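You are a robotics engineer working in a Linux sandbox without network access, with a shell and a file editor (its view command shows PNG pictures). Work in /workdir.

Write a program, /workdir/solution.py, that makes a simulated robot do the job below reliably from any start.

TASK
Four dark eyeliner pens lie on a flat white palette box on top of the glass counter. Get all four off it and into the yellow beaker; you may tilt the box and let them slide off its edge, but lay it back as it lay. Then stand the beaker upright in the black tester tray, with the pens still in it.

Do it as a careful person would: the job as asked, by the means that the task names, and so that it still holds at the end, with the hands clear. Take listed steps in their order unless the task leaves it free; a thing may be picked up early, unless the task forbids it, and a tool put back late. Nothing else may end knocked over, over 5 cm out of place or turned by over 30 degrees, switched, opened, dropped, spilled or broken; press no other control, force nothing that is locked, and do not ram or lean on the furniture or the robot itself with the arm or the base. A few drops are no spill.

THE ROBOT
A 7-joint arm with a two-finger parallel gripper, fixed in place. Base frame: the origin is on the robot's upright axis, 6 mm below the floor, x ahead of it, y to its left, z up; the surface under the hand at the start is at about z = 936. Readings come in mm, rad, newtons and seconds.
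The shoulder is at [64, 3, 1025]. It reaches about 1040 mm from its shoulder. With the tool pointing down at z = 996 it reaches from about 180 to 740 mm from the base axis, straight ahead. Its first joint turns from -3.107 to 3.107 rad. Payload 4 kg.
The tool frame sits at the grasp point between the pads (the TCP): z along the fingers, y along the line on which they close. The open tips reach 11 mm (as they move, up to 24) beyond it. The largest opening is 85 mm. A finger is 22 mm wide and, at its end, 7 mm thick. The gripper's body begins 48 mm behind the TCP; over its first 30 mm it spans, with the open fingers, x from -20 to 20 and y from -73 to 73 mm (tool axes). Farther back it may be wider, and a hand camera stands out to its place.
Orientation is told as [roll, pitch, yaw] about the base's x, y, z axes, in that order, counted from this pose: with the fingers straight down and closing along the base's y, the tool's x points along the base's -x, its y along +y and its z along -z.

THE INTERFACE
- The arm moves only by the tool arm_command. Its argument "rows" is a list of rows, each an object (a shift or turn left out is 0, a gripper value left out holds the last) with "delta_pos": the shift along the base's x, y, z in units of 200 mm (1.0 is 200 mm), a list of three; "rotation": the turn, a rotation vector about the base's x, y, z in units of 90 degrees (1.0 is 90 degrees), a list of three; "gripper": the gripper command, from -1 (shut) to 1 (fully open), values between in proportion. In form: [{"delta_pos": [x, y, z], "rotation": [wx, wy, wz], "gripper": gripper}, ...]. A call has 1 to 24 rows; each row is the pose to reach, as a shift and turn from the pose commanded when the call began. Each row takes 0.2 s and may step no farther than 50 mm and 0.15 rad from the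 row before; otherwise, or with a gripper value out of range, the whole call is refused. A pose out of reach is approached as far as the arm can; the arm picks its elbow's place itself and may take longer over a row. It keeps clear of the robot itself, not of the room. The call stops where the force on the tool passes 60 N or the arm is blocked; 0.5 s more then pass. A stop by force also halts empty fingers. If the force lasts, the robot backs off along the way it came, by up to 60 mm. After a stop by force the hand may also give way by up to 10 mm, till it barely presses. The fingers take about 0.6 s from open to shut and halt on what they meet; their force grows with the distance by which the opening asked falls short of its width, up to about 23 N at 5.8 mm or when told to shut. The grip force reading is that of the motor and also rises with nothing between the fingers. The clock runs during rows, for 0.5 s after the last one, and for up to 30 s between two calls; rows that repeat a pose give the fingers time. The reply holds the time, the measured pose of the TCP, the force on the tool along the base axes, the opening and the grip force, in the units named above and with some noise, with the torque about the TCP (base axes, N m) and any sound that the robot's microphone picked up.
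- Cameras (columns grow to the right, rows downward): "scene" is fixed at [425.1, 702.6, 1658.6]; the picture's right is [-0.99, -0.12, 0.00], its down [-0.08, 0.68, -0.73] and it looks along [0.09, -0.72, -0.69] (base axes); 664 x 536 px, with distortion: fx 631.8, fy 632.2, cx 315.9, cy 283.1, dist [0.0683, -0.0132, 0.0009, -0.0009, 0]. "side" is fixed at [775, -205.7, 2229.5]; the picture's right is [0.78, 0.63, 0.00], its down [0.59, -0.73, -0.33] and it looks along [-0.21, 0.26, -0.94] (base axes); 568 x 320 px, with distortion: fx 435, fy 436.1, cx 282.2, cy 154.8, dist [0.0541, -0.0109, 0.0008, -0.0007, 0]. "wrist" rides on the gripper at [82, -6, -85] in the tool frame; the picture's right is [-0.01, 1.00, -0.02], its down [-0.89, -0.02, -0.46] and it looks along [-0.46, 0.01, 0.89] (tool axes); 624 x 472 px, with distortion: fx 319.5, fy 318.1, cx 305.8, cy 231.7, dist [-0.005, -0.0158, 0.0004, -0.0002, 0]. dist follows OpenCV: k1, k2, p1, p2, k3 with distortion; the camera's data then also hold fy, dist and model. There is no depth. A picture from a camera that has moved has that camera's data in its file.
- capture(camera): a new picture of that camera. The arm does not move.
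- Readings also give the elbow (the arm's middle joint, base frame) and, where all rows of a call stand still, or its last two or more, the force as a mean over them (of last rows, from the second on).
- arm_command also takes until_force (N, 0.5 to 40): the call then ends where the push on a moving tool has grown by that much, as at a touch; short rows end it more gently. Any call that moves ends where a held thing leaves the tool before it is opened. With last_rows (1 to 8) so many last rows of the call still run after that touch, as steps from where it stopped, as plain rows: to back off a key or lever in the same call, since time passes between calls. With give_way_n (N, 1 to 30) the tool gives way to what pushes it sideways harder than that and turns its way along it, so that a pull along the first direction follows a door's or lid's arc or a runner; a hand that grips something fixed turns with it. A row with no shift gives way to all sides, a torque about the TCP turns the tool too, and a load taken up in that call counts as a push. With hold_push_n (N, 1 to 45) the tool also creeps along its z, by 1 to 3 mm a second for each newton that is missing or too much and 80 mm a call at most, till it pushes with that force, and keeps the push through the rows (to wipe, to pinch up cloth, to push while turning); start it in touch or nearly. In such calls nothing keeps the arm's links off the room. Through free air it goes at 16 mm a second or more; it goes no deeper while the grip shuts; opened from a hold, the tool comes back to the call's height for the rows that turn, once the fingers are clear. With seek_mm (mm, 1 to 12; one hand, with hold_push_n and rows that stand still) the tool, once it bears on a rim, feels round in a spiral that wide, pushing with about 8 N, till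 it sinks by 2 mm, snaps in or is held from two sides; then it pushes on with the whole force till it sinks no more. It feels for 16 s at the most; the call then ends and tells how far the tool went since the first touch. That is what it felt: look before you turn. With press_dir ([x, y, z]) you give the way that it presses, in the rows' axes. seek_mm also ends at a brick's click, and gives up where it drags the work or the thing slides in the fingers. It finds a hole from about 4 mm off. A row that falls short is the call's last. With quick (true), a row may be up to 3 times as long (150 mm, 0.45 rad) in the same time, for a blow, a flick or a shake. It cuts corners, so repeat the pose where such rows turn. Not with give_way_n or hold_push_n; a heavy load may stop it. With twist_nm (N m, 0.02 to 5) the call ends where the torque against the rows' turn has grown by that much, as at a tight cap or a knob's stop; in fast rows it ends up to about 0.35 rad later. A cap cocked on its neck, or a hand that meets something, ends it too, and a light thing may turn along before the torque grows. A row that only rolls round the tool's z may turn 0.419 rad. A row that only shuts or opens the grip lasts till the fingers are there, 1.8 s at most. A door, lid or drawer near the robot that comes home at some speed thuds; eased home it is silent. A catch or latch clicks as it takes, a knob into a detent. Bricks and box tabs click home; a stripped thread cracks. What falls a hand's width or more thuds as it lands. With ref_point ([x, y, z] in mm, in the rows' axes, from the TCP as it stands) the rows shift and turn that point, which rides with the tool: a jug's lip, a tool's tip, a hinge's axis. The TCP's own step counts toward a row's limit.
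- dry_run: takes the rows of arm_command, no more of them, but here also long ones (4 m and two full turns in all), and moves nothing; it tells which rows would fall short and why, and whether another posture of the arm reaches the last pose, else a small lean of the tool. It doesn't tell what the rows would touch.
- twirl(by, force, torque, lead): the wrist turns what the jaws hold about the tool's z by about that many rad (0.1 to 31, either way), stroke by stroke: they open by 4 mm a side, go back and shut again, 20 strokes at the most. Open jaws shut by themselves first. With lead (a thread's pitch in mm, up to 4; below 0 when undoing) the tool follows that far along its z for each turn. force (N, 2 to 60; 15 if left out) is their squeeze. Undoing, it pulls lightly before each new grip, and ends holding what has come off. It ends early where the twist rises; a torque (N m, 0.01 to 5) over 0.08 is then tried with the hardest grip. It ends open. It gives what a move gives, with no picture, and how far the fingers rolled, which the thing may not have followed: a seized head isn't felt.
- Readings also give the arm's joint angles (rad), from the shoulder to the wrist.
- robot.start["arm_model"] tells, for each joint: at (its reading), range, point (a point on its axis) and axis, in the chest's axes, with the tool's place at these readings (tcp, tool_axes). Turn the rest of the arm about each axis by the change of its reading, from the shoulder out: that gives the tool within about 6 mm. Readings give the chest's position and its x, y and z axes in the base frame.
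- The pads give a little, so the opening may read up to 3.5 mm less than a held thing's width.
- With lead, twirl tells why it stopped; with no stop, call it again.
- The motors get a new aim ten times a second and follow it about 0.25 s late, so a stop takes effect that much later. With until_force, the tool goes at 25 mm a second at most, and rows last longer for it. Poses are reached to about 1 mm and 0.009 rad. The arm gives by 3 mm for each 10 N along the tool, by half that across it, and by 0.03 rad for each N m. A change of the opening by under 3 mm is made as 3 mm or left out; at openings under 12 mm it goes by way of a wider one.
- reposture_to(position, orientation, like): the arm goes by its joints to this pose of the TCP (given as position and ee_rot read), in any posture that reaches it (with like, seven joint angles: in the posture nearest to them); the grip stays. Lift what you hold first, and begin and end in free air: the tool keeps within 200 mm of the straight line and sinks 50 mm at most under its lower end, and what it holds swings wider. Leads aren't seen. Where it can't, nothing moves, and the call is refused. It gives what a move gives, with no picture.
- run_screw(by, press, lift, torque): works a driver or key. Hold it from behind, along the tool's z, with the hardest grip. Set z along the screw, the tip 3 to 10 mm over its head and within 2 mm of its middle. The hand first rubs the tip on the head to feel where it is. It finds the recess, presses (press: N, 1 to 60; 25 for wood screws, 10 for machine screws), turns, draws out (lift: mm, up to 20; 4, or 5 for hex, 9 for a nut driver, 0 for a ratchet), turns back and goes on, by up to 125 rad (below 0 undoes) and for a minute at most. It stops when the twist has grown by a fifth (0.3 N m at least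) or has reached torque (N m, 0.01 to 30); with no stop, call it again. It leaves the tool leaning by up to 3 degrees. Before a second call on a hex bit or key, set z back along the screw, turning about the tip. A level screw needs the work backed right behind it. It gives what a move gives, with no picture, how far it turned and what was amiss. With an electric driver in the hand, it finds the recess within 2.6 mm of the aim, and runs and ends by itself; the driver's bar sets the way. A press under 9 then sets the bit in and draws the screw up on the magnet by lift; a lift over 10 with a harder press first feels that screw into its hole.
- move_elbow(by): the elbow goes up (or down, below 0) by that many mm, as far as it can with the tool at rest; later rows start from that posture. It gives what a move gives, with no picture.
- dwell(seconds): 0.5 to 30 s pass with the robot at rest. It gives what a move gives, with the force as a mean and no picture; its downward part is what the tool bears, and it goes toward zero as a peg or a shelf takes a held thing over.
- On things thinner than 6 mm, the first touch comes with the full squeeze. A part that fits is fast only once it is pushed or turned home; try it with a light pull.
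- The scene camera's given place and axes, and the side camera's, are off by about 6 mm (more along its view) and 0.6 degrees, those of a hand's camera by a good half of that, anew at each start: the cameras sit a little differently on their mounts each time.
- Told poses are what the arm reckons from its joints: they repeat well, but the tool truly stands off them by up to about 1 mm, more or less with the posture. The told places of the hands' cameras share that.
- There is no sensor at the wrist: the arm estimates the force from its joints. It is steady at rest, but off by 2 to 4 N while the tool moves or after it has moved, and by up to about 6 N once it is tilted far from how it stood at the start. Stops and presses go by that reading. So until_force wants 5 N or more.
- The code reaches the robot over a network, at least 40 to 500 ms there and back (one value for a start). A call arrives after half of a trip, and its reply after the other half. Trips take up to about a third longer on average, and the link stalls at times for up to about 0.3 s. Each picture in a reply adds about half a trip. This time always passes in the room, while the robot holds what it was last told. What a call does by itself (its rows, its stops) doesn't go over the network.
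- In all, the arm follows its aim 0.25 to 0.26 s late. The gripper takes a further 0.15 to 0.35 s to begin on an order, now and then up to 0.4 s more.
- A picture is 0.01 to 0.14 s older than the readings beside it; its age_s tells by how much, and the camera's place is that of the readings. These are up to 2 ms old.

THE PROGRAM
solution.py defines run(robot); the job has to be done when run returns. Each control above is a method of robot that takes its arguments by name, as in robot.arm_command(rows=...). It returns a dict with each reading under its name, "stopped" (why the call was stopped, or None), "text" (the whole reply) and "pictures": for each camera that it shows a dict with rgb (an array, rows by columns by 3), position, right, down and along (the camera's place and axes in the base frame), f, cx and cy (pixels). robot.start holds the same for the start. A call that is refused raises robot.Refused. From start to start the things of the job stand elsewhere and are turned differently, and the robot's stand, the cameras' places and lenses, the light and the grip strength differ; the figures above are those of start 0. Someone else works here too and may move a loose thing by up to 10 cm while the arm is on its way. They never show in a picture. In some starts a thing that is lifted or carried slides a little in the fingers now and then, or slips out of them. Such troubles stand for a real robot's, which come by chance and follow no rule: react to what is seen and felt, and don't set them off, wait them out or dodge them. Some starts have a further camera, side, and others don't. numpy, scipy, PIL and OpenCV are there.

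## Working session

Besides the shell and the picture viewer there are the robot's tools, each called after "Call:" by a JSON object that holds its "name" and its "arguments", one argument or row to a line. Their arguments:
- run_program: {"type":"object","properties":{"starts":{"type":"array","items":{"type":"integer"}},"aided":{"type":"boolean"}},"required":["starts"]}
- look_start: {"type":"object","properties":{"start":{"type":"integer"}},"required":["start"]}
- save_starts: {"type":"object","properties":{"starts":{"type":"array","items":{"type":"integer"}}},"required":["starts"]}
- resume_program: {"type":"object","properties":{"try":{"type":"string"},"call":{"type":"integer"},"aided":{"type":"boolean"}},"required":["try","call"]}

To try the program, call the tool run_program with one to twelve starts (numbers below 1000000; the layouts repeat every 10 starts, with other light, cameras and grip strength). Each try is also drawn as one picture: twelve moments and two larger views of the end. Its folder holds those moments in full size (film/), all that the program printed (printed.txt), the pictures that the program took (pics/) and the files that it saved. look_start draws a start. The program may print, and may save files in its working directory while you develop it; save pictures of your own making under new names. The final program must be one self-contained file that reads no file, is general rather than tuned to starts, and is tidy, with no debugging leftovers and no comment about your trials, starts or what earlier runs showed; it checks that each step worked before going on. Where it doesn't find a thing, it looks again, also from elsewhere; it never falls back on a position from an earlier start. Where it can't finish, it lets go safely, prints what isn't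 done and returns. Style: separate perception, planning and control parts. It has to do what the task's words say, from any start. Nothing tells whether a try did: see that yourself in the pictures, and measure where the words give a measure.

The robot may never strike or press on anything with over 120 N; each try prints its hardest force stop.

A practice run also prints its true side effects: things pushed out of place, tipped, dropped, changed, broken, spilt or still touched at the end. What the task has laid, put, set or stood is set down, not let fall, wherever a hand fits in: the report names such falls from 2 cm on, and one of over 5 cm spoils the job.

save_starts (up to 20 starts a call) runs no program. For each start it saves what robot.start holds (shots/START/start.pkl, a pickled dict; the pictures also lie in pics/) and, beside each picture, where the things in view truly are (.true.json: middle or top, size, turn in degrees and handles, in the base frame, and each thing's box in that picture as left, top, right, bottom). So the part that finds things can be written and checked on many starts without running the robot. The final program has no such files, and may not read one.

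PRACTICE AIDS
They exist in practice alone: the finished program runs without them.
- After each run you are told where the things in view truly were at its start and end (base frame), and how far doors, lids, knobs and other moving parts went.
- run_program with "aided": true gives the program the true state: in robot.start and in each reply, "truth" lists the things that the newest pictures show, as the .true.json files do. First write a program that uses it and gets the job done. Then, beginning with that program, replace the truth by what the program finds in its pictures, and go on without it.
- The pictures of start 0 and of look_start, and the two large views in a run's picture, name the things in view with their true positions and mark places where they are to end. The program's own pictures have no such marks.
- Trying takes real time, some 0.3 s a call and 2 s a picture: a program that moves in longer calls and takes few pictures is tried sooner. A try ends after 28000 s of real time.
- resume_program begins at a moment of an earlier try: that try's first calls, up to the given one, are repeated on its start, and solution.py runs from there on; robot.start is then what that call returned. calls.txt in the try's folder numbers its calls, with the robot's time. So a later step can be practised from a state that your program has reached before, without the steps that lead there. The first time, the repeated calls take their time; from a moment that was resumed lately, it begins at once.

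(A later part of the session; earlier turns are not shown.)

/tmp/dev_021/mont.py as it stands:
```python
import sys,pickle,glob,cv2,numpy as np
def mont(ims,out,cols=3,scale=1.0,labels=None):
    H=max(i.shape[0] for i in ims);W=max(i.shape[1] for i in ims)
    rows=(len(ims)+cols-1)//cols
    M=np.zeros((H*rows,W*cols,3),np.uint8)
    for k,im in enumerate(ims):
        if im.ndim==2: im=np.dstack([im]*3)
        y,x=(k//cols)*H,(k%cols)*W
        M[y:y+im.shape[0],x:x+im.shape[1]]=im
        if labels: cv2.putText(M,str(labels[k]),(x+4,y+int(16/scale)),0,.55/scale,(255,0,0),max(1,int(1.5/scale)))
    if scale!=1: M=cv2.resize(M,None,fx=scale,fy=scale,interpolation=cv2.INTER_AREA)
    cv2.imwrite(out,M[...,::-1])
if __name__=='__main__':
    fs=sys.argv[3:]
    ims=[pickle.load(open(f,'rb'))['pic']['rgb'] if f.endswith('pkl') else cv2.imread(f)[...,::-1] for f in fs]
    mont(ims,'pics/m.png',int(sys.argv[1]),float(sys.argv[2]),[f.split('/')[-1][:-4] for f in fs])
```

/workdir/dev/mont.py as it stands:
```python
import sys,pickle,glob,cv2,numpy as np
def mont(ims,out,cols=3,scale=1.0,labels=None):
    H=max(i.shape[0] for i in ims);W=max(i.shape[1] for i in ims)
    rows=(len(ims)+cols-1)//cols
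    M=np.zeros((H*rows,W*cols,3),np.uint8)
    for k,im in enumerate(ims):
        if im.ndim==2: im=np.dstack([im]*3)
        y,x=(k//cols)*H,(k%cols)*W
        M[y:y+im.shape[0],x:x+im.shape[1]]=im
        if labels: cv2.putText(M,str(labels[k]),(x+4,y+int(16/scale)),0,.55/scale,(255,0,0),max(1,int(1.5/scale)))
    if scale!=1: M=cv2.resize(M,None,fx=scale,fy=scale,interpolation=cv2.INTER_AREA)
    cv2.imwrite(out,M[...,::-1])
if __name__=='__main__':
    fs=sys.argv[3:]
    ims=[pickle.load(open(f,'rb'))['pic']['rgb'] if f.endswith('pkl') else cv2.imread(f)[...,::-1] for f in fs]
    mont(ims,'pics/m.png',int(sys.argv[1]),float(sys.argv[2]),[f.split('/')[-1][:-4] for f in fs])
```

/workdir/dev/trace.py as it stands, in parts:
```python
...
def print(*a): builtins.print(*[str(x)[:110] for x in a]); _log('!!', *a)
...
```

Call:
{"name": "run_program", "arguments": {
  "starts": [161,162,163,164,165,166,167,168,169,170,171,172]
}}

```text
start 161: the program ran to its end; ended at 311 s after 165 calls; force stops 0; side effects: none; picture: runs/027_start161/film.png
truly, at the start (base frame, mm): eyeliner middle [450.0, 137.0, 949.0], turned -139.0 degrees; staff beaker middle [700.0, 325.0, 973.0], turned 165.0 degrees; eyeliner middle [477.0, 160.0, 948.0], turned -139.0 degrees; eyeliner middle [504.0, 184.0, 948.0], turned -139.0 degrees; eyeliner middle [531.0, 207.0, 947.0], turned -139.0 degrees; tester tray top [651.0, 27.0, 929.0], turned -133.0 degrees; eyeshadow palette box middle [490.0, 172.0, 934.0], turned -139.0 degrees; eyeshadow palette box middle [588.0, 104.0, 895.0], turned -139.0 degrees; black tester tray middle [651.0, 27.0, 939.0], turned -133.0 degrees; price gun trigger middle [568.0, 460.0, 944.0], turned to -0.0 degrees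 (shut 0.0, open 16.0); price gun middle [543.0, 494.0, 983.0], turned -54.0 degrees; eyeshadow palette box middle [725.0, 221.0, 895.0], turned -139.0 degrees
truly, at the end (base frame, mm): eyeliner middle [650.0, 25.0, 990.0], turned -175.0 degrees; staff beaker middle [651.0, 28.0, 976.0], turned 142.0 degrees; eyeliner middle [660.0, 15.0, 991.0], turned 101.0 degrees; eyeliner middle [641.0, 44.0, 989.0], turned 57.0 degrees; eyeliner middle [660.0, 35.0, 987.0], turned 86.0 degrees; black tester tray middle [651.0, 27.0, 939.0], turned -133.0 degrees; eyeshadow palette box middle [588.0, 104.0, 895.0], turned -139.0 degrees; emery board middle [760.0, -38.0, 926.0], turned -126.0 degrees; emery board middle [755.0, -64.0, 928.0], turned -112.0 degrees; emery board middle [774.0, -55.0, 926.0], turned -129.0 degrees; emery board middle [776.0, -71.0, 928.0], turned -114.0 degrees; emery board middle [788.0, -56.0, 930.0], turned -139.0 degrees; eyeshadow palette box middle [490.0, 173.0, 934.0], turned -139.0 degrees; emery board middle [789.0, -70.0, 926.0], turned -132.0 degrees; emery board middle [793.0, -86.0, 932.0], turned -109.0 degrees; emery board middle [793.0, -84.0, 928.0], turned -117.0 degrees
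truly, parts that move: price gun trigger turns from 0 (shut) to 16 (open) degrees: -0 at the start, -0 to -0 on the way, -0 at the end; brush drawer slides from 0 (shut) to 304 (open) mm: 0 at the start, 0 to 0 on the way, 0 at the end
Setback: the hand met something on its way down to a pen.
Setback: the arm stopped in row 6: the held thing left the tool.
Setback: the pen is not between the fingers.
Done: the pens are in the beaker, and the beaker stands in the tray.

start 162: the program ran to its end; ended at 229 s after 121 calls; force stops 0; side effects: none; picture: runs/027_start162/film.png
truly, at the start (base frame, mm): eyeliner middle [394.0, 262.0, 947.0], turned -128.0 degrees; staff beaker middle [662.0, 408.0, 970.0], turned -71.0 degrees; eyeliner middle [417.0, 290.0, 946.0], turned -128.0 degrees; eyeliner middle [439.0, 319.0, 946.0], turned -128.0 degrees; eyeliner middle [461.0, 347.0, 945.0], turned -128.0 degrees; tester tray top [591.0, 207.0, 927.0], turned -117.0 degrees; eyeshadow palette box middle [423.0, 308.0, 932.0], turned -128.0 degrees; black tester tray middle [591.0, 207.0, 936.0], turned -117.0 degrees; eyeshadow palette box middle [531.0, 261.0, 894.0], turned -128.0 degrees; nail sticker sheet middle [716.0, 23.0, 924.0], its own corners [[703.0, 57.0, 923.0], [679.0, 23.0, 923.0], [728.0, -11.0, 923.0], [752.0, 23.0, 923.0]], 100% lying open
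truly, at the end (base frame, mm): eyeliner middle [595.0, 226.0, 983.0], turned 126.0 degrees; staff beaker middle [591.0, 208.0, 974.0], turned -83.0 degrees; eyeliner middle [589.0, 205.0, 982.0], turned 117.0 degrees; eyeliner middle [599.0, 214.0, 982.0], turned 120.0 degrees; eyeliner middle [611.0, 200.0, 984.0], turned 120.0 degrees; black tester tray middle [591.0, 207.0, 936.0], turned -117.0 degrees; eyeshadow palette box middle [531.0, 261.0, 894.0], turned -128.0 degrees; emery board middle [716.0, 150.0, 924.0], turned -117.0 degrees; eyeshadow palette box middle [423.0, 308.0, 932.0], turned -128.0 degrees; emery board middle [728.0, 128.0, 927.0], turned -101.0 degrees; emery board middle [745.0, 141.0, 924.0], turned -118.0 degrees; emery board middle [749.0, 125.0, 927.0], turned -103.0 degrees; emery board middle [759.0, 142.0, 929.0], turned -128.0 degrees; emery board middle [762.0, 128.0, 924.0], turned -120.0 degrees; emery board middle [769.0, 114.0, 931.0], turned -98.0 degrees; emery board middle [769.0, 115.0, 927.0], turned -106.0 degrees
truly, parts that move: brush drawer slides from 0 (shut) to 304 (open) mm: 0 at the start, 0 to 0 on the way, 0 at the end; price gun trigger turns from 0 (shut) to 16 (open) degrees: -0 at the start, -0 to -0 on the way, -0 at the end
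Done: the pens are in the beaker, and the beaker stands in the tray.

start 163: the program ran to its end; ended at 339 s after 154 calls; force stops 0; side effects: none; picture: runs/027_start163/film.png
truly, at the start (base frame, mm): eyeliner middle [367.0, 155.0, 958.0], turned -133.0 degrees; staff beaker middle [681.0, 279.0, 980.0], turned 12.0 degrees; eyeliner middle [394.0, 183.0, 958.0], turned -133.0 degrees; eyeliner middle [420.0, 212.0, 957.0], turned -133.0 degrees; eyeliner middle [446.0, 240.0, 956.0], turned -133.0 degrees; tester tray top [574.0, 83.0, 937.0], turned -115.0 degrees; black tester tray middle [574.0, 83.0, 947.0], turned -115.0 degrees; nail sticker sheet middle [667.0, -102.0, 933.0], its own corners [[658.0, -67.0, 933.0], [631.0, -99.0, 933.0], [677.0, -138.0, 933.0], [704.0, -106.0, 933.0]], 100% lying open; eyeshadow palette box middle [402.0, 201.0, 942.0], turned -133.0 degrees; eyeshadow palette box middle [503.0, 149.0, 904.0], turned -133.0 degrees
truly, at the end (base frame, mm): eyeliner middle [582.0, 72.0, 999.0], turned 120.0 degrees; staff beaker middle [574.0, 83.0, 984.0], turned -2.0 degrees; eyeliner middle [583.0, 91.0, 997.0], turned 120.0 degrees; eyeliner middle [578.0, 104.0, 998.0], turned 107.0 degrees; eyeliner middle [592.0, 81.0, 998.0], turned 117.0 degrees; tester tray top [574.0, 83.0, 937.0], turned -115.0 degrees; black tester tray middle [574.0, 83.0, 947.0], turned -115.0 degrees; eyeshadow palette box middle [503.0, 149.0, 904.0], turned -133.0 degrees; emery board middle [690.0, 27.0, 934.0], turned -120.0 degrees; emery board middle [688.0, 3.0, 936.0], turned -105.0 degrees; eyeshadow palette box middle [402.0, 201.0, 942.0], turned -133.0 degrees; emery board middle [706.0, 13.0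, 934.0], turned -122.0 degrees; emery board middle [709.0, -3.0, 936.0], turned -108.0 degrees; emery board middle [719.0, 13.0, 938.0], turned -133.0 degrees; emery board middle [722.0, -1.0, 934.0], turned -125.0 degrees; emery board middle [726.0, -14.0, 941.0], turned -102.0 degrees
truly, parts that move: price gun trigger turns from 0 (shut) to 16 (open) degrees: -0 at the start, -0 to -0 on the way, -0 at the end; brush drawer slides from 0 (shut) to 304 (open) mm: 0 at the start, 0 to 0 on the way, 0 at the end
Setback: the arm stopped in row 6: the held thing left the tool.
Setback: the arm stopped in row 8: the held thing left the tool.
Done: the pens are in the beaker, and the beaker stands in the tray.

start 164: the program ran to its end; ended at 237 s after 120 calls; force stops 0; side effects: none; picture: runs/027_start164/film.png
truly, at the start (base frame, mm): eyeliner middle [418.0, 116.0, 947.0], turned -141.0 degrees; staff beaker middle [748.0, 146.0, 968.0], turned 113.0 degrees; eyeliner middle [446.0, 139.0, 946.0], turned -141.0 degrees; eyeliner middle [474.0, 162.0, 946.0], turned -141.0 degrees; eyeliner middle [502.0, 185.0, 945.0], turned -141.0 degrees; tester tray top [618.0, 47.0, 927.0], turned -136.0 degrees; eyeshadow palette box middle [458.0, 153.0, 932.0], turned -141.0 degrees; black tester tray middle [618.0, 47.0, 937.0], turned -136.0 degrees; eyeshadow palette box middle [549.0, 83.0, 893.0], turned -141.0 degrees; nail sticker sheet middle [682.0, -188.0, 923.0], its own corners [[677.0, -152.0, 923.0], [646.0, -180.0, 923.0], [686.0, -225.0, 923.0], [718.0, -196.0, 923.0]], 100% lying open
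truly, at the end (base frame, mm): eyeliner middle [618.0, 38.0, 984.0], turned 96.0 degrees; staff beaker middle [618.0, 47.0, 972.0], turned 106.0 degrees; eyeliner middle [623.0, 67.0, 987.0], turned 99.0 degrees; eyeliner middle [634.0, 57.0, 987.0], turned 101.0 degrees; eyeliner middle [632.0, 44.0, 987.0], turned 104.0 degrees; tester tray top [618.0, 47.0, 927.0], turned -136.0 degrees; black tester tray middle [618.0, 47.0, 937.0], turned -136.0 degrees; eyeshadow palette box middle [549.0, 83.0, 893.0], turned -141.0 degrees; eyeshadow palette box middle [458.0, 153.0, 932.0], turned -141.0 degrees; emery board middle [726.0, -25.0, 924.0], turned -127.0 degrees; emery board middle [716.0, -88.0, 926.0], turned -113.0 degrees; emery board middle [736.0, -79.0, 924.0], turned -130.0 degrees; emery board middle [749.0, -82.0, 928.0], turned -141.0 degrees; emery board middle [737.0, -96.0, 926.0], turned -116.0 degrees; eyeshadow palette box middle [693.0, 197.0, 893.0], turned -141.0 degrees; emery board middle [750.0, -96.0, 924.0], turned -133.0 degrees
truly, parts that move: price gun trigger turns from 0 (shut) to 16 (open) degrees: -0 at the start, -0 to -0 on the way, -0 at the end; brush drawer slides from 0 (shut) to 304 (open) mm: 0 at the start, 0 to 0 on the way, 0 at the end
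Done: the pens are in the beaker, and the beaker stands in the tray.

start 165: the program ran to its end; ended at 296 s after 128 calls; force stops 0; side effects: none; picture: runs/027_start165/film.png
truly, at the start (base frame, mm): eyeliner middle [420.0, 134.0, 954.0], turned -141.0 degrees; staff beaker middle [730.0, 174.0, 979.0], turned 82.0 degrees; eyeliner middle [448.0, 157.0, 953.0], turned -141.0 degrees; eyeliner middle [477.0, 180.0, 953.0], turned -141.0 degrees; eyeliner middle [509.0, 206.0, 952.0], turned -141.0 degrees; tester tray top [606.0, 35.0, 934.0], turned -126.0 degrees; eyeshadow palette box middle [458.0, 174.0, 939.0], turned -141.0 degrees; eyeshadow palette box middle [552.0, 105.0, 901.0], turned -141.0 degrees; black tester tray middle [606.0, 35.0, 943.0], turned -126.0 degrees; price gun middle [450.0, 496.0, 988.0], turned -7.0 degrees
truly, at the end (base frame, mm): eyeliner middle [597.0, 52.0, 991.0], turned 101.0 degrees; staff beaker middle [606.0, 35.0, 983.0], turned 72.0 degrees; eyeliner middle [602.0, 31.0, 989.0], turned 101.0 degrees; eyeliner middle [614.0, 39.0, 989.0], turned 106.0 degrees; eyeliner middle [621.0, 22.0, 991.0], turned 144.0 degrees; black tester tray middle [606.0, 35.0, 943.0], turned -126.0 degrees; emery board middle [687.0, -36.0, 931.0], turned 47.0 degrees; eyeshadow palette box middle [552.0, 105.0, 901.0], turned -141.0 degrees; emery board middle [717.0, -46.0, 931.0], turned -125.0 degrees; emery board middle [715.0, -66.0, 933.0], turned -113.0 degrees; eyeshadow palette box middle [458.0, 174.0, 939.0], turned -141.0 degrees; emery board middle [735.0, -75.0, 933.0], turned -116.0 degrees; emery board middle [747.0, -61.0, 935.0], turned -141.0 degrees; emery board middle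 [748.0, -75.0, 931.0], turned -133.0 degrees; emery board middle [751.0, -89.0, 938.0], turned -110.0 degrees; emery board middle [752.0, -89.0, 933.0], turned -118.0 degrees
truly, parts that move: price gun trigger turns from 0 (shut) to 16 (open) degrees: -0 at the start, -0 to -0 on the way, -0 at the end; brush drawer slides from 0 (shut) to 304 (open) mm: 0 at the start, 0 to 0 on the way, 0 at the end
Setback: a closer look showed no pen where one was expected.
Done: the pens are in the beaker, and the beaker stands in the tray.

start 166: the program ran to its end; ended at 246 s after 120 calls; force stops 0; side effects: none; picture: runs/027_start166/film.png
truly, at the start (base frame, mm): eyeliner middle [375.0, 187.0, 953.0], turned -132.0 degrees; staff beaker middle [632.0, 305.0, 976.0], turned 37.0 degrees; eyeliner middle [401.0, 216.0, 953.0], turned -132.0 degrees; eyeliner middle [426.0, 245.0, 952.0], turned -132.0 degrees; eyeliner middle [452.0, 274.0, 952.0], turned -132.0 degrees; tester tray top [582.0, 158.0, 932.0], turned -127.0 degrees; eyeshadow palette box middle [409.0, 234.0, 937.0], turned -132.0 degrees; black tester tray middle [582.0, 158.0, 942.0], turned -127.0 degrees; nail sticker sheet middle [680.0, -62.0, 928.0], its own corners [[670.0, -27.0, 928.0], [644.0, -60.0, 928.0], [691.0, -98.0, 928.0], [717.0, -65.0, 928.0]], 100% lying open
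truly, at the end (base frame, mm): eyeliner middle [603.0, 146.0, 995.0], turned 105.0 degrees; staff beaker middle [581.0, 157.0, 980.0], turned 26.0 degrees; eyeliner middle [575.0, 170.0, 993.0], turned 99.0 degrees; eyeliner middle [596.0, 161.0, 994.0], turned 120.0 degrees; eyeliner middle [590.0, 175.0, 994.0], turned 109.0 degrees; tester tray top [582.0, 158.0, 932.0], turned -127.0 degrees; black tester tray middle [582.0, 158.0, 942.0], turned -127.0 degrees; eyeshadow palette box middle [510.0, 185.0, 899.0], turned -132.0 degrees; eyeshadow palette box middle [409.0, 234.0, 937.0], turned -132.0 degrees; emery board middle [675.0, 58.0, 929.0], turned -107.0 degrees; emery board middle [702.0, 82.0, 929.0], turned -107.0 degrees; emery board middle [698.0, 44.0, 931.0], turned -104.0 degrees; emery board middle [729.0, 54.0, 934.0], turned -131.0 degrees; emery board middle [719.0, 38.0, 931.0], turned -106.0 degrees; emery board middle [732.0, 40.0, 929.0], turned -124.0 degrees; emery board middle [737.0, 27.0, 936.0], turned -101.0 degrees
truly, parts that move: price gun trigger turns from 0 (shut) to 16 (open) degrees: -0 at the start, -0 to -0 on the way, -0 at the end; brush drawer slides from 0 (shut) to 304 (open) mm: 0 at the start, 0 to 0 on the way, 0 at the end
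Done: the pens are in the beaker, and the beaker stands in the tray.

start 167: the program ran to its end; ended at 318 s after 142 calls; force stops 0; side effects: none; picture: runs/027_start167/film.png
truly, at the start (base frame, mm): eyeliner middle [397.0, 126.0, 958.0], turned -137.0 degrees; staff beaker middle [659.0, 226.0, 978.0], turned 28.0 degrees; eyeliner middle [422.0, 149.0, 957.0], turned -137.0 degrees; eyeliner middle [448.0, 172.0, 957.0], turned -137.0 degrees; eyeliner middle [473.0, 196.0, 956.0], turned -137.0 degrees; tester tray top [586.0, 41.0, 938.0], turned -133.0 degrees; eyeshadow palette box middle [435.0, 161.0, 943.0], turned -137.0 degrees; eyeshadow palette box middle [537.0, 93.0, 906.0], turned -137.0 degrees; black tester tray middle [586.0, 41.0, 948.0], turned -133.0 degrees; price gun trigger middle [469.0, 396.0, 953.0], turned to -0.0 degrees (shut 0.0, open 16.0); price gun middle [444.0, 431.0, 992.0], turned -54.0 degrees
truly, at the end (base frame, mm): eyeliner middle [587.0, 34.0, 997.0], turned 108.0 degrees; staff beaker middle [585.0, 40.0, 982.0], turned 13.0 degrees; eyeliner middle [601.0, 29.0, 998.0], turned 109.0 degrees; eyeliner middle [596.0, 44.0, 996.0], turned 107.0 degrees; eyeliner middle [593.0, 57.0, 998.0], turned 101.0 degrees; tester tray top [586.0, 41.0, 938.0], turned -133.0 degrees; black tester tray middle [586.0, 41.0, 948.0], turned -133.0 degrees; eyeshadow palette box middle [537.0, 93.0, 906.0], turned -137.0 degrees; eyeshadow palette box middle [435.0, 161.0, 943.0], turned -137.0 degrees; emery board middle [714.0, -43.0, 935.0], turned -124.0 degrees; emery board middle [710.0, -68.0, 938.0], turned -110.0 degrees; emery board middle [729.0, -59.0, 935.0], turned -127.0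 degrees; emery board middle [731.0, -75.0, 938.0], turned -112.0 degrees; emery board middle [743.0, -60.0, 940.0], turned -137.0 degrees; emery board middle [744.0, -74.0, 935.0], turned -130.0 degrees; emery board middle [748.0, -88.0, 943.0], turned -107.0 degrees
truly, parts that move: price gun trigger turns from 0 (shut) to 16 (open) degrees: -0 at the start, -0 to -0 on the way, -0 at the end; brush drawer slides from 0 (shut) to 304 (open) mm: 0 at the start, 0 to 0 on the way, 0 at the end
Setback: the arm fell short of its aim.
Setback: the pen is not between the fingers.
Done: the pens are in the beaker, and the beaker stands in the tray.

start 168: the program ran to its end; ended at 226 s after 119 calls; force stops 0; side effects: none; picture: runs/027_start168/film.png
truly, at the start (base frame, mm): eyeliner middle [445.0, 194.0, 961.0], turned -138.0 degrees; staff beaker middle [759.0, 277.0, 988.0], turned 57.0 degrees; eyeliner middle [471.0, 218.0, 961.0], turned -138.0 degrees; eyeliner middle [497.0, 242.0, 960.0], turned -138.0 degrees; eyeliner middle [524.0, 266.0, 960.0], turned -138.0 degrees; tester tray top [656.0, 87.0, 942.0], turned -109.0 degrees
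truly, at the end (base frame, mm): eyeliner middle [664.0, 101.0, 1002.0], turned 112.0 degrees; staff beaker middle [656.0, 87.0, 992.0], turned 39.0 degrees; eyeliner middle [658.0, 77.0, 1003.0], turned 128.0 degrees; eyeliner middle [670.0, 71.0, 1003.0], turned 99.0 degrees; eyeliner middle [666.0, 88.0, 1002.0], turned 109.0 degrees; black tester tray middle [656.0, 87.0, 952.0], turned -109.0 degrees; eyeshadow palette box middle [584.0, 164.0, 908.0], turned -138.0 degrees; emery board middle [760.0, 27.0, 939.0], turned -125.0 degrees; emery board middle [756.0, 1.0, 941.0], turned -110.0 degrees; emery board middle [774.0, 11.0, 939.0], turned -127.0 degrees; emery board middle [776.0, -6.0, 941.0], turned -113.0 degrees; emery board middle [788.0, 9.0, 943.0], turned -138.0 degrees; eyeshadow palette box middle [484.0, 231.0, 947.0], turned -138.0 degrees; emery board middle [789.0, -5.0, 939.0], turned -130.0 degrees; emery board middle [794.0, -20.0, 946.0], turned -107.0 degrees; emery board middle [794.0, -19.0, 941.0], turned -115.0 degrees
truly, parts that move: price gun trigger turns from 0 (shut) to 16 (open) degrees: -0 at the start, -0 to -0 on the way, -0 at the end; brush drawer slides from 0 (shut) to 304 (open) mm: 0 at the start, 0 to 0 on the way, 0 at the end
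Done: the pens are in the beaker, and the beaker stands in the tray.

start 169: the program ran to its end; ended at 223 s after 119 calls; force stops 0; side effects: none; picture: runs/027_start169/film.png
truly, at the start (base frame, mm): eyeliner middle [463.0, 142.0, 949.0], turned -137.0 degrees; staff beaker middle [815.0, 227.0, 969.0], turned 65.0 degrees; eyeliner middle [491.0, 168.0, 948.0], turned -137.0 degrees; eyeliner middle [519.0, 195.0, 948.0], turned -137.0 degrees; eyeliner middle [547.0, 221.0, 947.0], turned -137.0 degrees; tester tray top [682.0, 67.0, 928.0], turned -104.0 degrees; price gun middle [472.0, 436.0, 981.0], turned -1.0 degrees; eyeshadow palette box middle [501.0, 186.0, 933.0], turned -137.0 degrees; price gun trigger middle [514.0, 435.0, 942.0], turned to -0.0 degrees (shut 0.0, open 16.0); brush drawer middle [335.0, 436.0, 793.0], slid to 0.0 (shut 0.0, open 304.0)
truly, at the end (base frame, mm): eyeliner middle [667.0, 64.0, 988.0], turned 100.0 degrees; staff beaker middle [683.0, 68.0, 972.0], turned 57.0 degrees; eyeliner middle [673.0, 83.0, 990.0], turned 107.0 degrees; eyeliner middle [680.0, 59.0, 989.0], turned 52.0 degrees; eyeliner middle [689.0, 72.0, 986.0], turned 123.0 degrees; black tester tray middle [682.0, 67.0, 938.0], turned -104.0 degrees; eyeshadow palette box middle [597.0, 127.0, 895.0], turned -137.0 degrees; emery board middle [777.0, -6.0, 925.0], turned -123.0 degrees; emery board middle [773.0, -31.0, 927.0], turned -109.0 degrees; emery board middle [791.0, -22.0, 925.0], turned -126.0 degrees; eyeshadow palette box middle [501.0, 186.0, 933.0], turned -137.0 degrees; emery board middle [805.0, -23.0, 929.0], turned -136.0 degrees; emery board middle [794.0, -38.0, 927.0], turned -111.0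 degrees; emery board middle [807.0, -37.0, 925.0], turned -129.0 degrees; emery board middle [811.0, -51.0, 932.0], turned -106.0 degrees; emery board middle [824.0, -35.0, 929.0], turned -139.0 degrees
truly, parts that move: price gun trigger turns from 0 (shut) to 16 (open) degrees: -0 at the start, -0 to -0 on the way, -0 at the end; brush drawer slides from 0 (shut) to 304 (open) mm: 0 at the start, 0 to 0 on the way, 0 at the end
Done: the pens are in the beaker, and the beaker stands in the tray.

start 170: the program ran to its end; ended at 245 s after 122 calls; force stops 0; side effects: none; picture: runs/027_start170/film.png
truly, at the start (base frame, mm): eyeliner middle [424.0, 133.0, 959.0], turned -142.0 degrees; staff beaker middle [714.0, 255.0, 983.0], turned -30.0 degrees; eyeliner middle [451.0, 154.0, 959.0], turned -142.0 degrees; eyeliner middle [477.0, 175.0, 958.0], turned -142.0 degrees; eyeliner middle [504.0, 196.0, 958.0], turned -142.0 degrees; tester tray top [609.0, 19.0, 940.0], turned -128.0 degrees; price gun middle [518.0, 391.0, 994.0], turned -84.0 degrees; price gun trigger middle [522.0, 349.0, 955.0], turned to -0.0 degrees (shut 0.0, open 16.0); eyeshadow palette box middle [465.0, 164.0, 945.0], turned -142.0 degrees; separated polish bottle middle [384.0, 635.0, 974.0], turned -52.0 degrees; brush drawer middle [328.0, 418.0, 806.0], slid to 0.0 (shut 0.0, open 304.0); separated polish bottle middle [356.0, 670.0, 974.0], turned -52.0 degrees
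truly, at the end (base frame, mm): eyeliner middle [625.0, 37.0, 1001.0], turned 115.0 degrees; staff beaker middle [611.0, 21.0, 986.0], turned -48.0 degrees; eyeliner middle [626.0, 7.0, 1000.0], turned 101.0 degrees; eyeliner middle [615.0, 22.0, 996.0], turned 125.0 degrees; eyeliner middle [611.0, 42.0, 999.0], turned 88.0 degrees; black tester tray middle [609.0, 19.0, 950.0], turned -128.0 degrees; eyeshadow palette box middle [563.0, 88.0, 907.0], turned -142.0 degrees; emery board middle [718.0, -51.0, 938.0], turned -135.0 degrees; eyeshadow palette box middle [465.0, 164.0, 945.0], turned -142.0 degrees; emery board middle [725.0, -84.0, 940.0], turned -114.0 degrees; emery board middle [748.0, -62.0, 938.0], turned -138.0 degrees; emery board middle [744.0, -93.0, 940.0], turned -116.0 degrees; emery board middle [757.0, -80.0, 942.0], turned -141.0 degrees; emery board middle [758.0, -94.0, 938.0], turned -134.0 degrees; emery board middle [760.0, -108.0, 944.0], turned -111.0 degrees; emery board middle [761.0, -107.0, 940.0], turned -119.0 degrees
truly, parts that move: price gun trigger turns from 0 (shut) to 16 (open) degrees: -0 at the start, -0 to -0 on the way, -0 at the end; brush drawer slides from 0 (shut) to 304 (open) mm: 0 at the start, 0 to 0 on the way, 0 at the end
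Done: the pens are in the beaker, and the beaker stands in the tray.

start 171: the program ran to its end; ended at 220 s after 120 calls; force stops 0; side effects: none; picture: runs/027_start171/film.png
truly, at the start (base frame, mm): eyeliner middle [450.0, 137.0, 949.0], turned -139.0 degrees; staff beaker middle [700.0, 325.0, 973.0], turned 165.0 degrees; eyeliner middle [477.0, 160.0, 948.0], turned -139.0 degrees; eyeliner middle [504.0, 184.0, 948.0], turned -139.0 degrees; eyeliner middle [531.0, 207.0, 947.0], turned -139.0 degrees; tester tray top [651.0, 27.0, 929.0], turned -133.0 degrees; eyeshadow palette box middle [490.0, 172.0, 934.0], turned -139.0 degrees; price gun middle [543.0, 494.0, 983.0], turned -54.0 degrees; price gun trigger middle [568.0, 460.0, 944.0], turned to -0.0 degrees (shut 0.0, open 16.0); eyeshadow palette box middle [588.0, 104.0, 895.0], turned -139.0 degrees; brush drawer middle [342.0, 426.0, 794.0], slid to 0.0 (shut 0.0, open 304.0); separated polish bottle middle [389.0, 644.0, 965.0], turned -49.0 degrees
truly, at the end (base frame, mm): eyeliner middle [657.0, 41.0, 988.0], turned 106.0 degrees; staff beaker middle [650.0, 28.0, 976.0], turned 141.0 degrees; eyeliner middle [650.0, 19.0, 990.0], turned 99.0 degrees; eyeliner middle [663.0, 10.0, 991.0], turned 107.0 degrees; eyeliner middle [661.0, 27.0, 988.0], turned 107.0 degrees; tester tray top [651.0, 27.0, 929.0], turned -133.0 degrees; black tester tray middle [651.0, 27.0, 939.0], turned -133.0 degrees; eyeshadow palette box middle [588.0, 104.0, 895.0], turned -139.0 degrees; emery board middle [760.0, -38.0, 926.0], turned -126.0 degrees; emery board middle [755.0, -64.0, 928.0], turned -112.0 degrees; emery board middle [774.0, -55.0, 926.0],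 turned -129.0 degrees; emery board middle [776.0, -71.0, 928.0], turned -114.0 degrees; emery board middle [788.0, -56.0, 930.0], turned -139.0 degrees; eyeshadow palette box middle [490.0, 172.0, 934.0], turned -139.0 degrees; emery board middle [789.0, -70.0, 926.0], turned -132.0 degrees; emery board middle [793.0, -86.0, 932.0], turned -109.0 degrees
truly, parts that move: price gun trigger turns from 0 (shut) to 16 (open) degrees: -0 at the start, -0 to -0 on the way, -0 at the end; brush drawer slides from 0 (shut) to 304 (open) mm: 0 at the start, 0 to 0 on the way, 0 at the end
Done: the pens are in the beaker, and the beaker stands in the tray.

start 172: the program ran to its end; ended at 218 s after 120 calls; force stops 0; side effects: none; picture: runs/027_start172/film.png
truly, at the start (base frame, mm): eyeliner middle [394.0, 262.0, 947.0], turned -128.0 degrees; staff beaker middle [662.0, 408.0, 970.0], turned -71.0 degrees; eyeliner middle [417.0, 290.0, 946.0], turned -128.0 degrees; eyeliner middle [439.0, 319.0, 946.0], turned -128.0 degrees; eyeliner middle [461.0, 347.0, 945.0], turned -128.0 degrees; tester tray top [591.0, 207.0, 927.0], turned -117.0 degrees; eyeshadow palette box middle [423.0, 308.0, 932.0], turned -128.0 degrees; black tester tray middle [591.0, 207.0, 936.0], turned -117.0 degrees; eyeshadow palette box middle [532.0, 260.0, 894.0], turned -128.0 degrees
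truly, at the end (base frame, mm): eyeliner middle [594.0, 225.0, 983.0], turned 116.0 degrees; staff beaker middle [591.0, 207.0, 974.0], turned -83.0 degrees; eyeliner middle [589.0, 204.0, 982.0], turned 120.0 degrees; eyeliner middle [605.0, 195.0, 982.0], turned -168.0 degrees; eyeliner middle [599.0, 213.0, 982.0], turned -137.0 degrees; tester tray top [591.0, 207.0, 927.0], turned -117.0 degrees; black tester tray middle [591.0, 207.0, 936.0], turned -117.0 degrees; eyeshadow palette box middle [532.0, 260.0, 894.0], turned -128.0 degrees; eyeshadow palette box middle [424.0, 309.0, 932.0], turned -129.0 degrees; emery board middle [716.0, 150.0, 924.0], turned -117.0 degrees; emery board middle [728.0, 128.0, 927.0], turned -101.0 degrees; emery board middle [745.0, 141.0, 924.0], turned -118.0 degrees; emery board middle [749.0, 125.0, 927.0], turned -103.0 degrees; emery board middle [759.0, 142.0, 929.0], turned -128.0 degrees; emery board middle [762.0, 128.0, 924.0], turned -120.0 degrees; emery board middle [769.0, 114.0, 931.0], turned -98.0 degrees
truly, parts that move: price gun trigger turns from 0 (shut) to 16 (open) degrees: -0 at the start, -0 to -0 on the way, -0 at the end; brush drawer slides from 0 (shut) to 304 (open) mm: 0 at the start, 0 to 0 on the way, 0 at the end
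Done: the pens are in the beaker, and the beaker stands in the tray.
```

View /workdir/runs/027_start167/film.png

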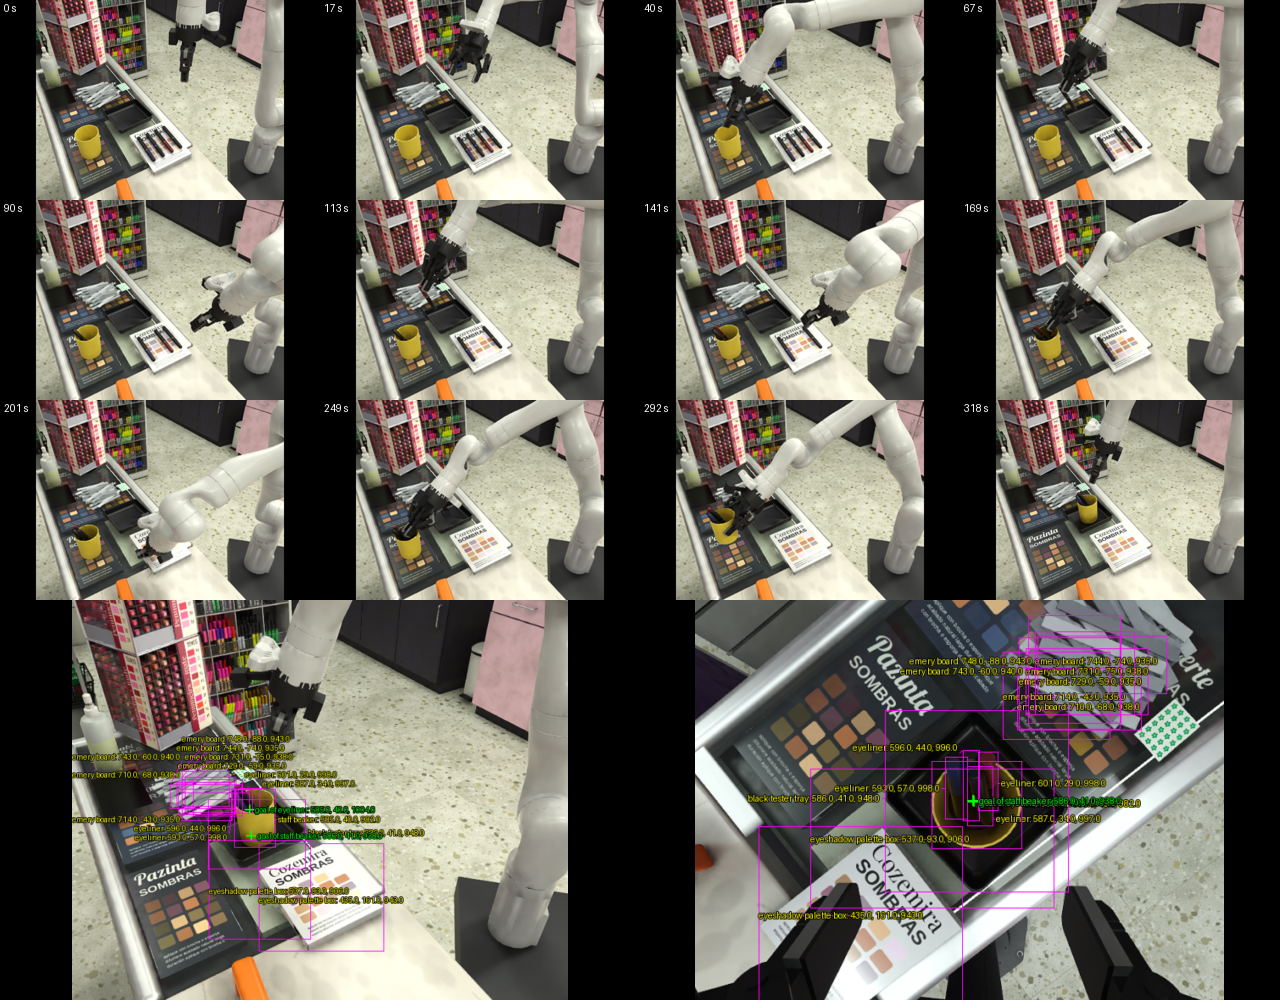

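```bash
cd /workdir; for s in 167 161; do echo $s; awk '{printf "%s:%s%s ", $1, $2, substr($4,1,1)}' runs/027_start$s/calls.txt; echo; ls runs/027_start$s/pics | grep wrist.png | cut -c1-3 | tr '\n' ' '; echo; done
```

```text
167
1:0.2c 2:0.6c 3:9.4r 4:9.7c 5:12.6a 6:12.9c 7:17.4a 8:17.8c 9:20.9a 10:21.3c 11:28.3a 12:29.4a 13:30.4a 14:33.3a 15:40.4r 16:40.7c 17:44.9a 18:45.2c 19:48.5a 20:49.9a 21:50.2c 22:53.9a 23:57.9a 24:59.1a 25:61.0a 26:62.5a 27:66.8a 28:67.0c 29:69.4a 30:75.0a 31:75.3c 32:77.6a 33:79.4a 34:84.3a 35:85.8a 36:86.2c 37:90.3a 38:90.8c 39:94.2a 40:95.6a 41:96.0c 42:99.8a 43:103.9a 44:105.1a 45:107.1a 46:108.7a 47:112.9a 48:113.2c 49:115.8a 50:121.3a 51:121.6c 52:123.7a 53:125.5a 54:130.3a 55:132.0a 56:132.2c 57:136.3a 58:136.6c 59:141.0a 60:143.1a 61:143.4c 62:146.6a 63:150.7a 64:151.9a 65:153.7a 66:155.3a 67:160.3a 68:160.6c 69:162.7a 70:169.1a 71:169.4c 72:171.6a 73:174.1a 74:178.9a 75:180.5a 76:180.8c 77:184.4a 78:184.7c 79:187.9a 80:189.3a 81:189.6c 82:193.4a 83:197.5a 84:198.7a 85:200.6a 86:202.5a 87:204.7a 88:205.9a 89:209.0a 90:209.3c 91:212.4a 92:212.8c 93:217.9a 94:218.2c 95:222.3a 96:223.9a 97:224.2c 98:227.6a 99:232.0a 100:233.2a 101:235.0a 102:236.7a 103:240.9a 104:241.1c 105:243.6a 106:249.1a 107:249.5c 108:251.8a 109:254.4a 110:259.2a 111:260.9a 112:261.2c 113:264.1a 114:264.4c 115:268.8a 116:269.1c 117:273.6a 118:273.9c 119:274.5c 120:275.2c 121:278.3a 122:279.9a 123:280.2c 124:285.8a 125:286.1c 126:288.8a 127:291.7a 128:292.0c 129:295.2a 130:295.5c 131:296.2c 132:301.4a 133:301.8c 134:303.4a 135:305.1a 136:307.6a 137:308.8a 138:311.7a 139:314.9r 140:315.2c 141:317.1a 142:317.3c 
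000 005 007 010 012 021 023 027 037 041 047 050 054 063 067 073 075 079 088 092 098 100 104 114 117 119 123 131 135 140 143 145 147 152 154 158 163 171 173 
161
1:0.1c 2:0.2c 3:8.8r 4:8.9c 5:12.2a 6:12.2c 7:17.5a 8:17.6c 9:20.0a 10:20.1c 11:27.3a 12:27.4c 13:30.4a 14:31.6a 15:31.7c 16:34.9a 17:38.8a 18:39.8a 19:41.4a 20:42.8a 21:46.4a 22:46.5c 23:48.4a 24:53.8a 25:53.9c 26:55.8a 27:57.4a 28:62.0a 29:63.5a 30:66.0r 31:66.1c 32:70.0a 33:70.1c 34:73.2a 35:74.4a 36:74.5c 37:77.6a 38:81.4a 39:82.4a 40:84.0a 41:85.4a 42:89.0a 43:89.0c 44:91.1a 45:96.5a 46:96.5c 47:98.5a 48:100.1a 49:104.7a 50:106.1a 51:106.2c 52:109.8a 53:109.9c 54:112.8a 55:114.0a 56:114.0c 57:117.3a 58:121.2a 59:122.2a 60:123.7a 61:125.3a 62:128.9a 63:128.9c 64:130.9a 65:136.2a 66:136.3c 67:138.2a 68:139.7a 69:144.3a 70:145.7a 71:145.8c 72:149.3a 73:149.4c 74:152.2a 75:153.4a 76:153.5c 77:156.3a 78:159.1a 79:160.6a 80:163.6a 81:163.7c 82:167.2a 83:167.3c 84:170.1a 85:171.3a 86:171.4c 87:174.2a 88:177.9a 89:178.9a 90:180.5a 91:181.9a 92:183.5a 93:185.3a 94:187.3a 95:191.1a 96:191.2c 97:193.9a 98:194.0c 99:199.1a 100:199.2c 101:202.0a 102:203.2a 103:203.3c 104:206.0a 105:209.8a 106:210.8a 107:212.4a 108:214.0a 109:215.9a 110:217.1a 111:220.5a 112:222.5r 113:222.6c 114:225.3a 115:225.4c 116:230.7a 117:230.8c 118:233.6a 119:234.8a 120:234.9c 121:237.8a 122:241.6a 123:242.6a 124:244.3a 125:245.7a 126:249.1a 127:249.2c 128:250.9a 129:256.3a 130:256.4c 131:258.3a 132:259.9a 133:264.8a 134:266.1a 135:268.2r 136:268.3c 137:270.8a 138:270.9c 139:274.0a 140:274.1c 141:277.4a 142:277.5c 143:277.8c 144:278.1c 145:280.9a 146:282.0a 147:282.1c 148:286.7a 149:286.8c 150:289.1a 151:291.2a 152:291.3c 153:294.9a 154:295.0c 155:295.4c 156:300.5a 157:300.6c 158:301.8a 159:303.6a 160:305.5a 161:306.5a 162:308.9a 163:309.0c 164:310.4a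 165:310.5c 
000 005 007 010 012 015 018 027 032 039 042 045 054 059 065 067 071 080 084 090 092 096 102 104 108 120 122 124 128 139 142 144 147 155 159 166 168 170 172 177 179 182 188 194 196 
```

```bash
cd /workdir; P=runs/027_start161/pics; python3 dev/mont.py 3 0.7 $P/{092,096,104,108,124,128}_wrist.png
```

```text
(no output)
```

View /workdir/pics/m.png

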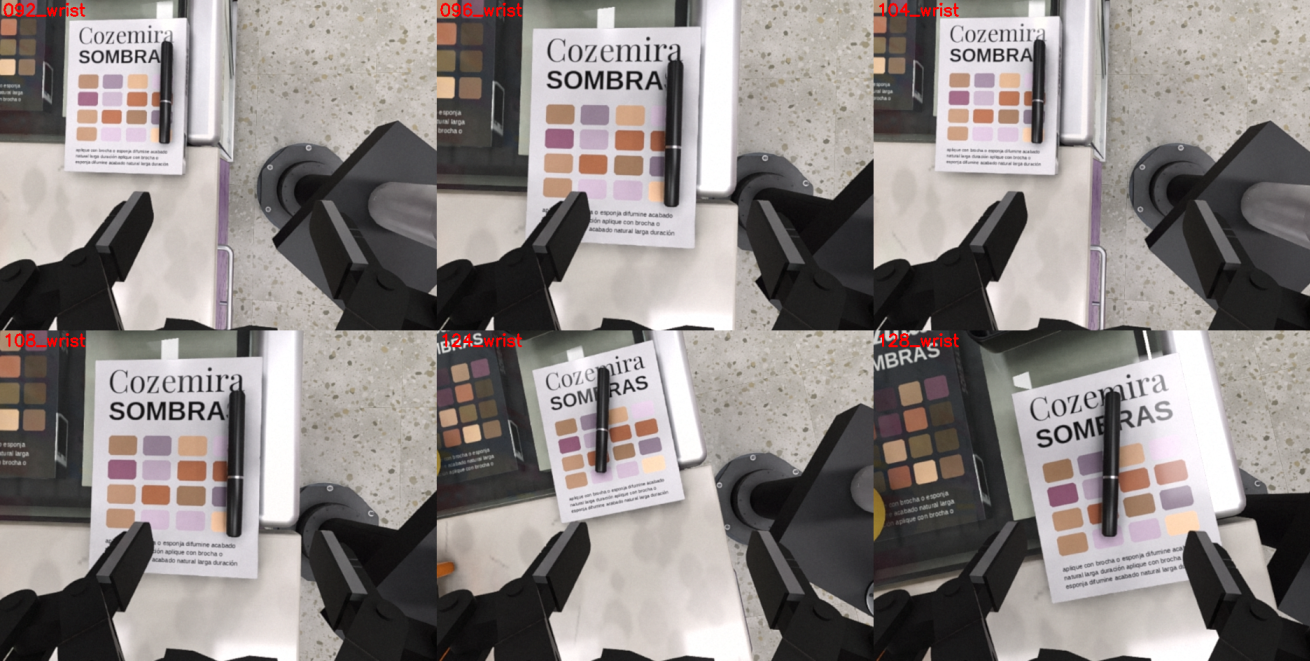

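```bash
cd /workdir; cp solution.py /tmp/solution_027.py; cat > solution.py <<'E'
def run(robot):
    s = robot.start
    print({k: s[k] for k in ("position", "contact_force", "stopped", "gripper_width", "joint angles")})
    for _ in range(2):
        r = robot.arm_command(rows=[{"delta_pos": [0, 0, -3.6 * k / 200]} for k in range(1, 4)], until_force=5)
        print(r["position"], r["contact_force"], r["stopped"])
        if r["stopped"]:
            break
    raise SystemError("probe only")
E
```

```text
(no output)
```

Call:
{"name": "resume_program", "arguments": {
  "try": "027_start161",
  "call": 78
}}

```text
start 161: the program crashed; ended at 162 s after 2 calls; force stops 0; side effects: eyeshadow palette box is still touched; picture: runs/028_start161/film.png
truly, at the start (base frame, mm): eyeliner middle [450.0, 137.0, 949.0], turned -139.0 degrees; staff beaker middle [700.0, 325.0, 973.0], turned 165.0 degrees; eyeliner middle [477.0, 160.0, 948.0], turned -139.0 degrees; eyeliner middle [504.0, 184.0, 948.0], turned -139.0 degrees; eyeliner middle [531.0, 207.0, 947.0], turned -139.0 degrees; tester tray top [651.0, 27.0, 929.0], turned -133.0 degrees; eyeshadow palette box middle [490.0, 172.0, 934.0], turned -139.0 degrees; eyeshadow palette box middle [588.0, 104.0, 895.0], turned -139.0 degrees; black tester tray middle [651.0, 27.0, 939.0], turned -133.0 degrees; price gun trigger middle [568.0, 460.0, 944.0], turned to -0.0 degrees (shut 0.0, open 16.0); price gun middle [543.0, 494.0, 983.0], turned -54.0 degrees; eyeshadow palette box middle [725.0, 221.0, 895.0], turned -139.0 degrees
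truly, at the end (base frame, mm): eyeliner middle [450.0, 137.0, 949.0], turned -139.0 degrees; staff beaker middle [700.0, 325.0, 973.0], turned 165.0 degrees; eyeliner middle [712.0, 316.0, 989.0], turned 125.0 degrees; eyeliner middle [679.0, 320.0, 987.0], turned 120.0 degrees; eyeliner middle [705.0, 331.0, 984.0], turned 120.0 degrees; tester tray top [651.0, 27.0, 929.0], turned -133.0 degrees; eyeshadow palette box middle [490.0, 172.0, 933.0], turned -139.0 degrees; eyeshadow palette box middle [588.0, 104.0, 895.0], turned -139.0 degrees; black tester tray middle [651.0, 27.0, 939.0], turned -133.0 degrees; brush drawer middle [342.0, 426.0, 794.0], slid to 0.0 (shut 0.0, open 304.0); eyeshadow palette box middle [725.0, 221.0, 895.0], turned -139.0 degrees; price gun trigger middle [568.0, 460.0, 944.0], turned to -0.0 degrees (shut 0.0, open 16.0); price gun middle [543.0, 494.0, 983.0], turned -54.0 degrees; emery board middle [760.0, -38.0, 926.0], turned -126.0 degrees; emery board middle [755.0, -64.0, 928.0], turned -112.0 degrees; emery board middle [774.0, -55.0, 926.0], turned -129.0 degrees
truly, parts that move: price gun trigger turns from 0 (shut) to 16 (open) degrees: -0 at the start, -0 to -0 on the way, -0 at the end; brush drawer slides from 0 (shut) to 304 (open) mm: 0 at the start, 0 to 0 on the way, 0 at the end
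{'position': [417.0, 177.8, 984.4], 'contact_force': [-0.8, -1.5, 0.3], 'stopped': "stopped in row 11: the force on the tool changed by as much as was asked; the commanded pose now lies on the row's line, as far along as the tool got", 'gripper_width': 30.4, 'joint angles': [1.251, 0.332, 0.522, 1.855, 0.417, 1.063, -1.841]}
[416.7, 177.5, 973.5] [1.6, -0.4, 2.0] None
[417.0, 177.6, 968.0] [1.7, -1.5, 3.1] stopped in row 3: the force on the tool changed by as much as was asked; the commanded pose now lies on the row's line, as far along as the tool got
Traceback (most recent call last):
  File "solution.py", line 9, in run
    raise SystemError("probe only")
SystemError: probe only
```

```bash
cd /workdir; cp /tmp/solution_027.py solution.py; md5sum solution.py
```

```text
501c4d21aad79df8e7a13ccdc648573a  solution.py
```

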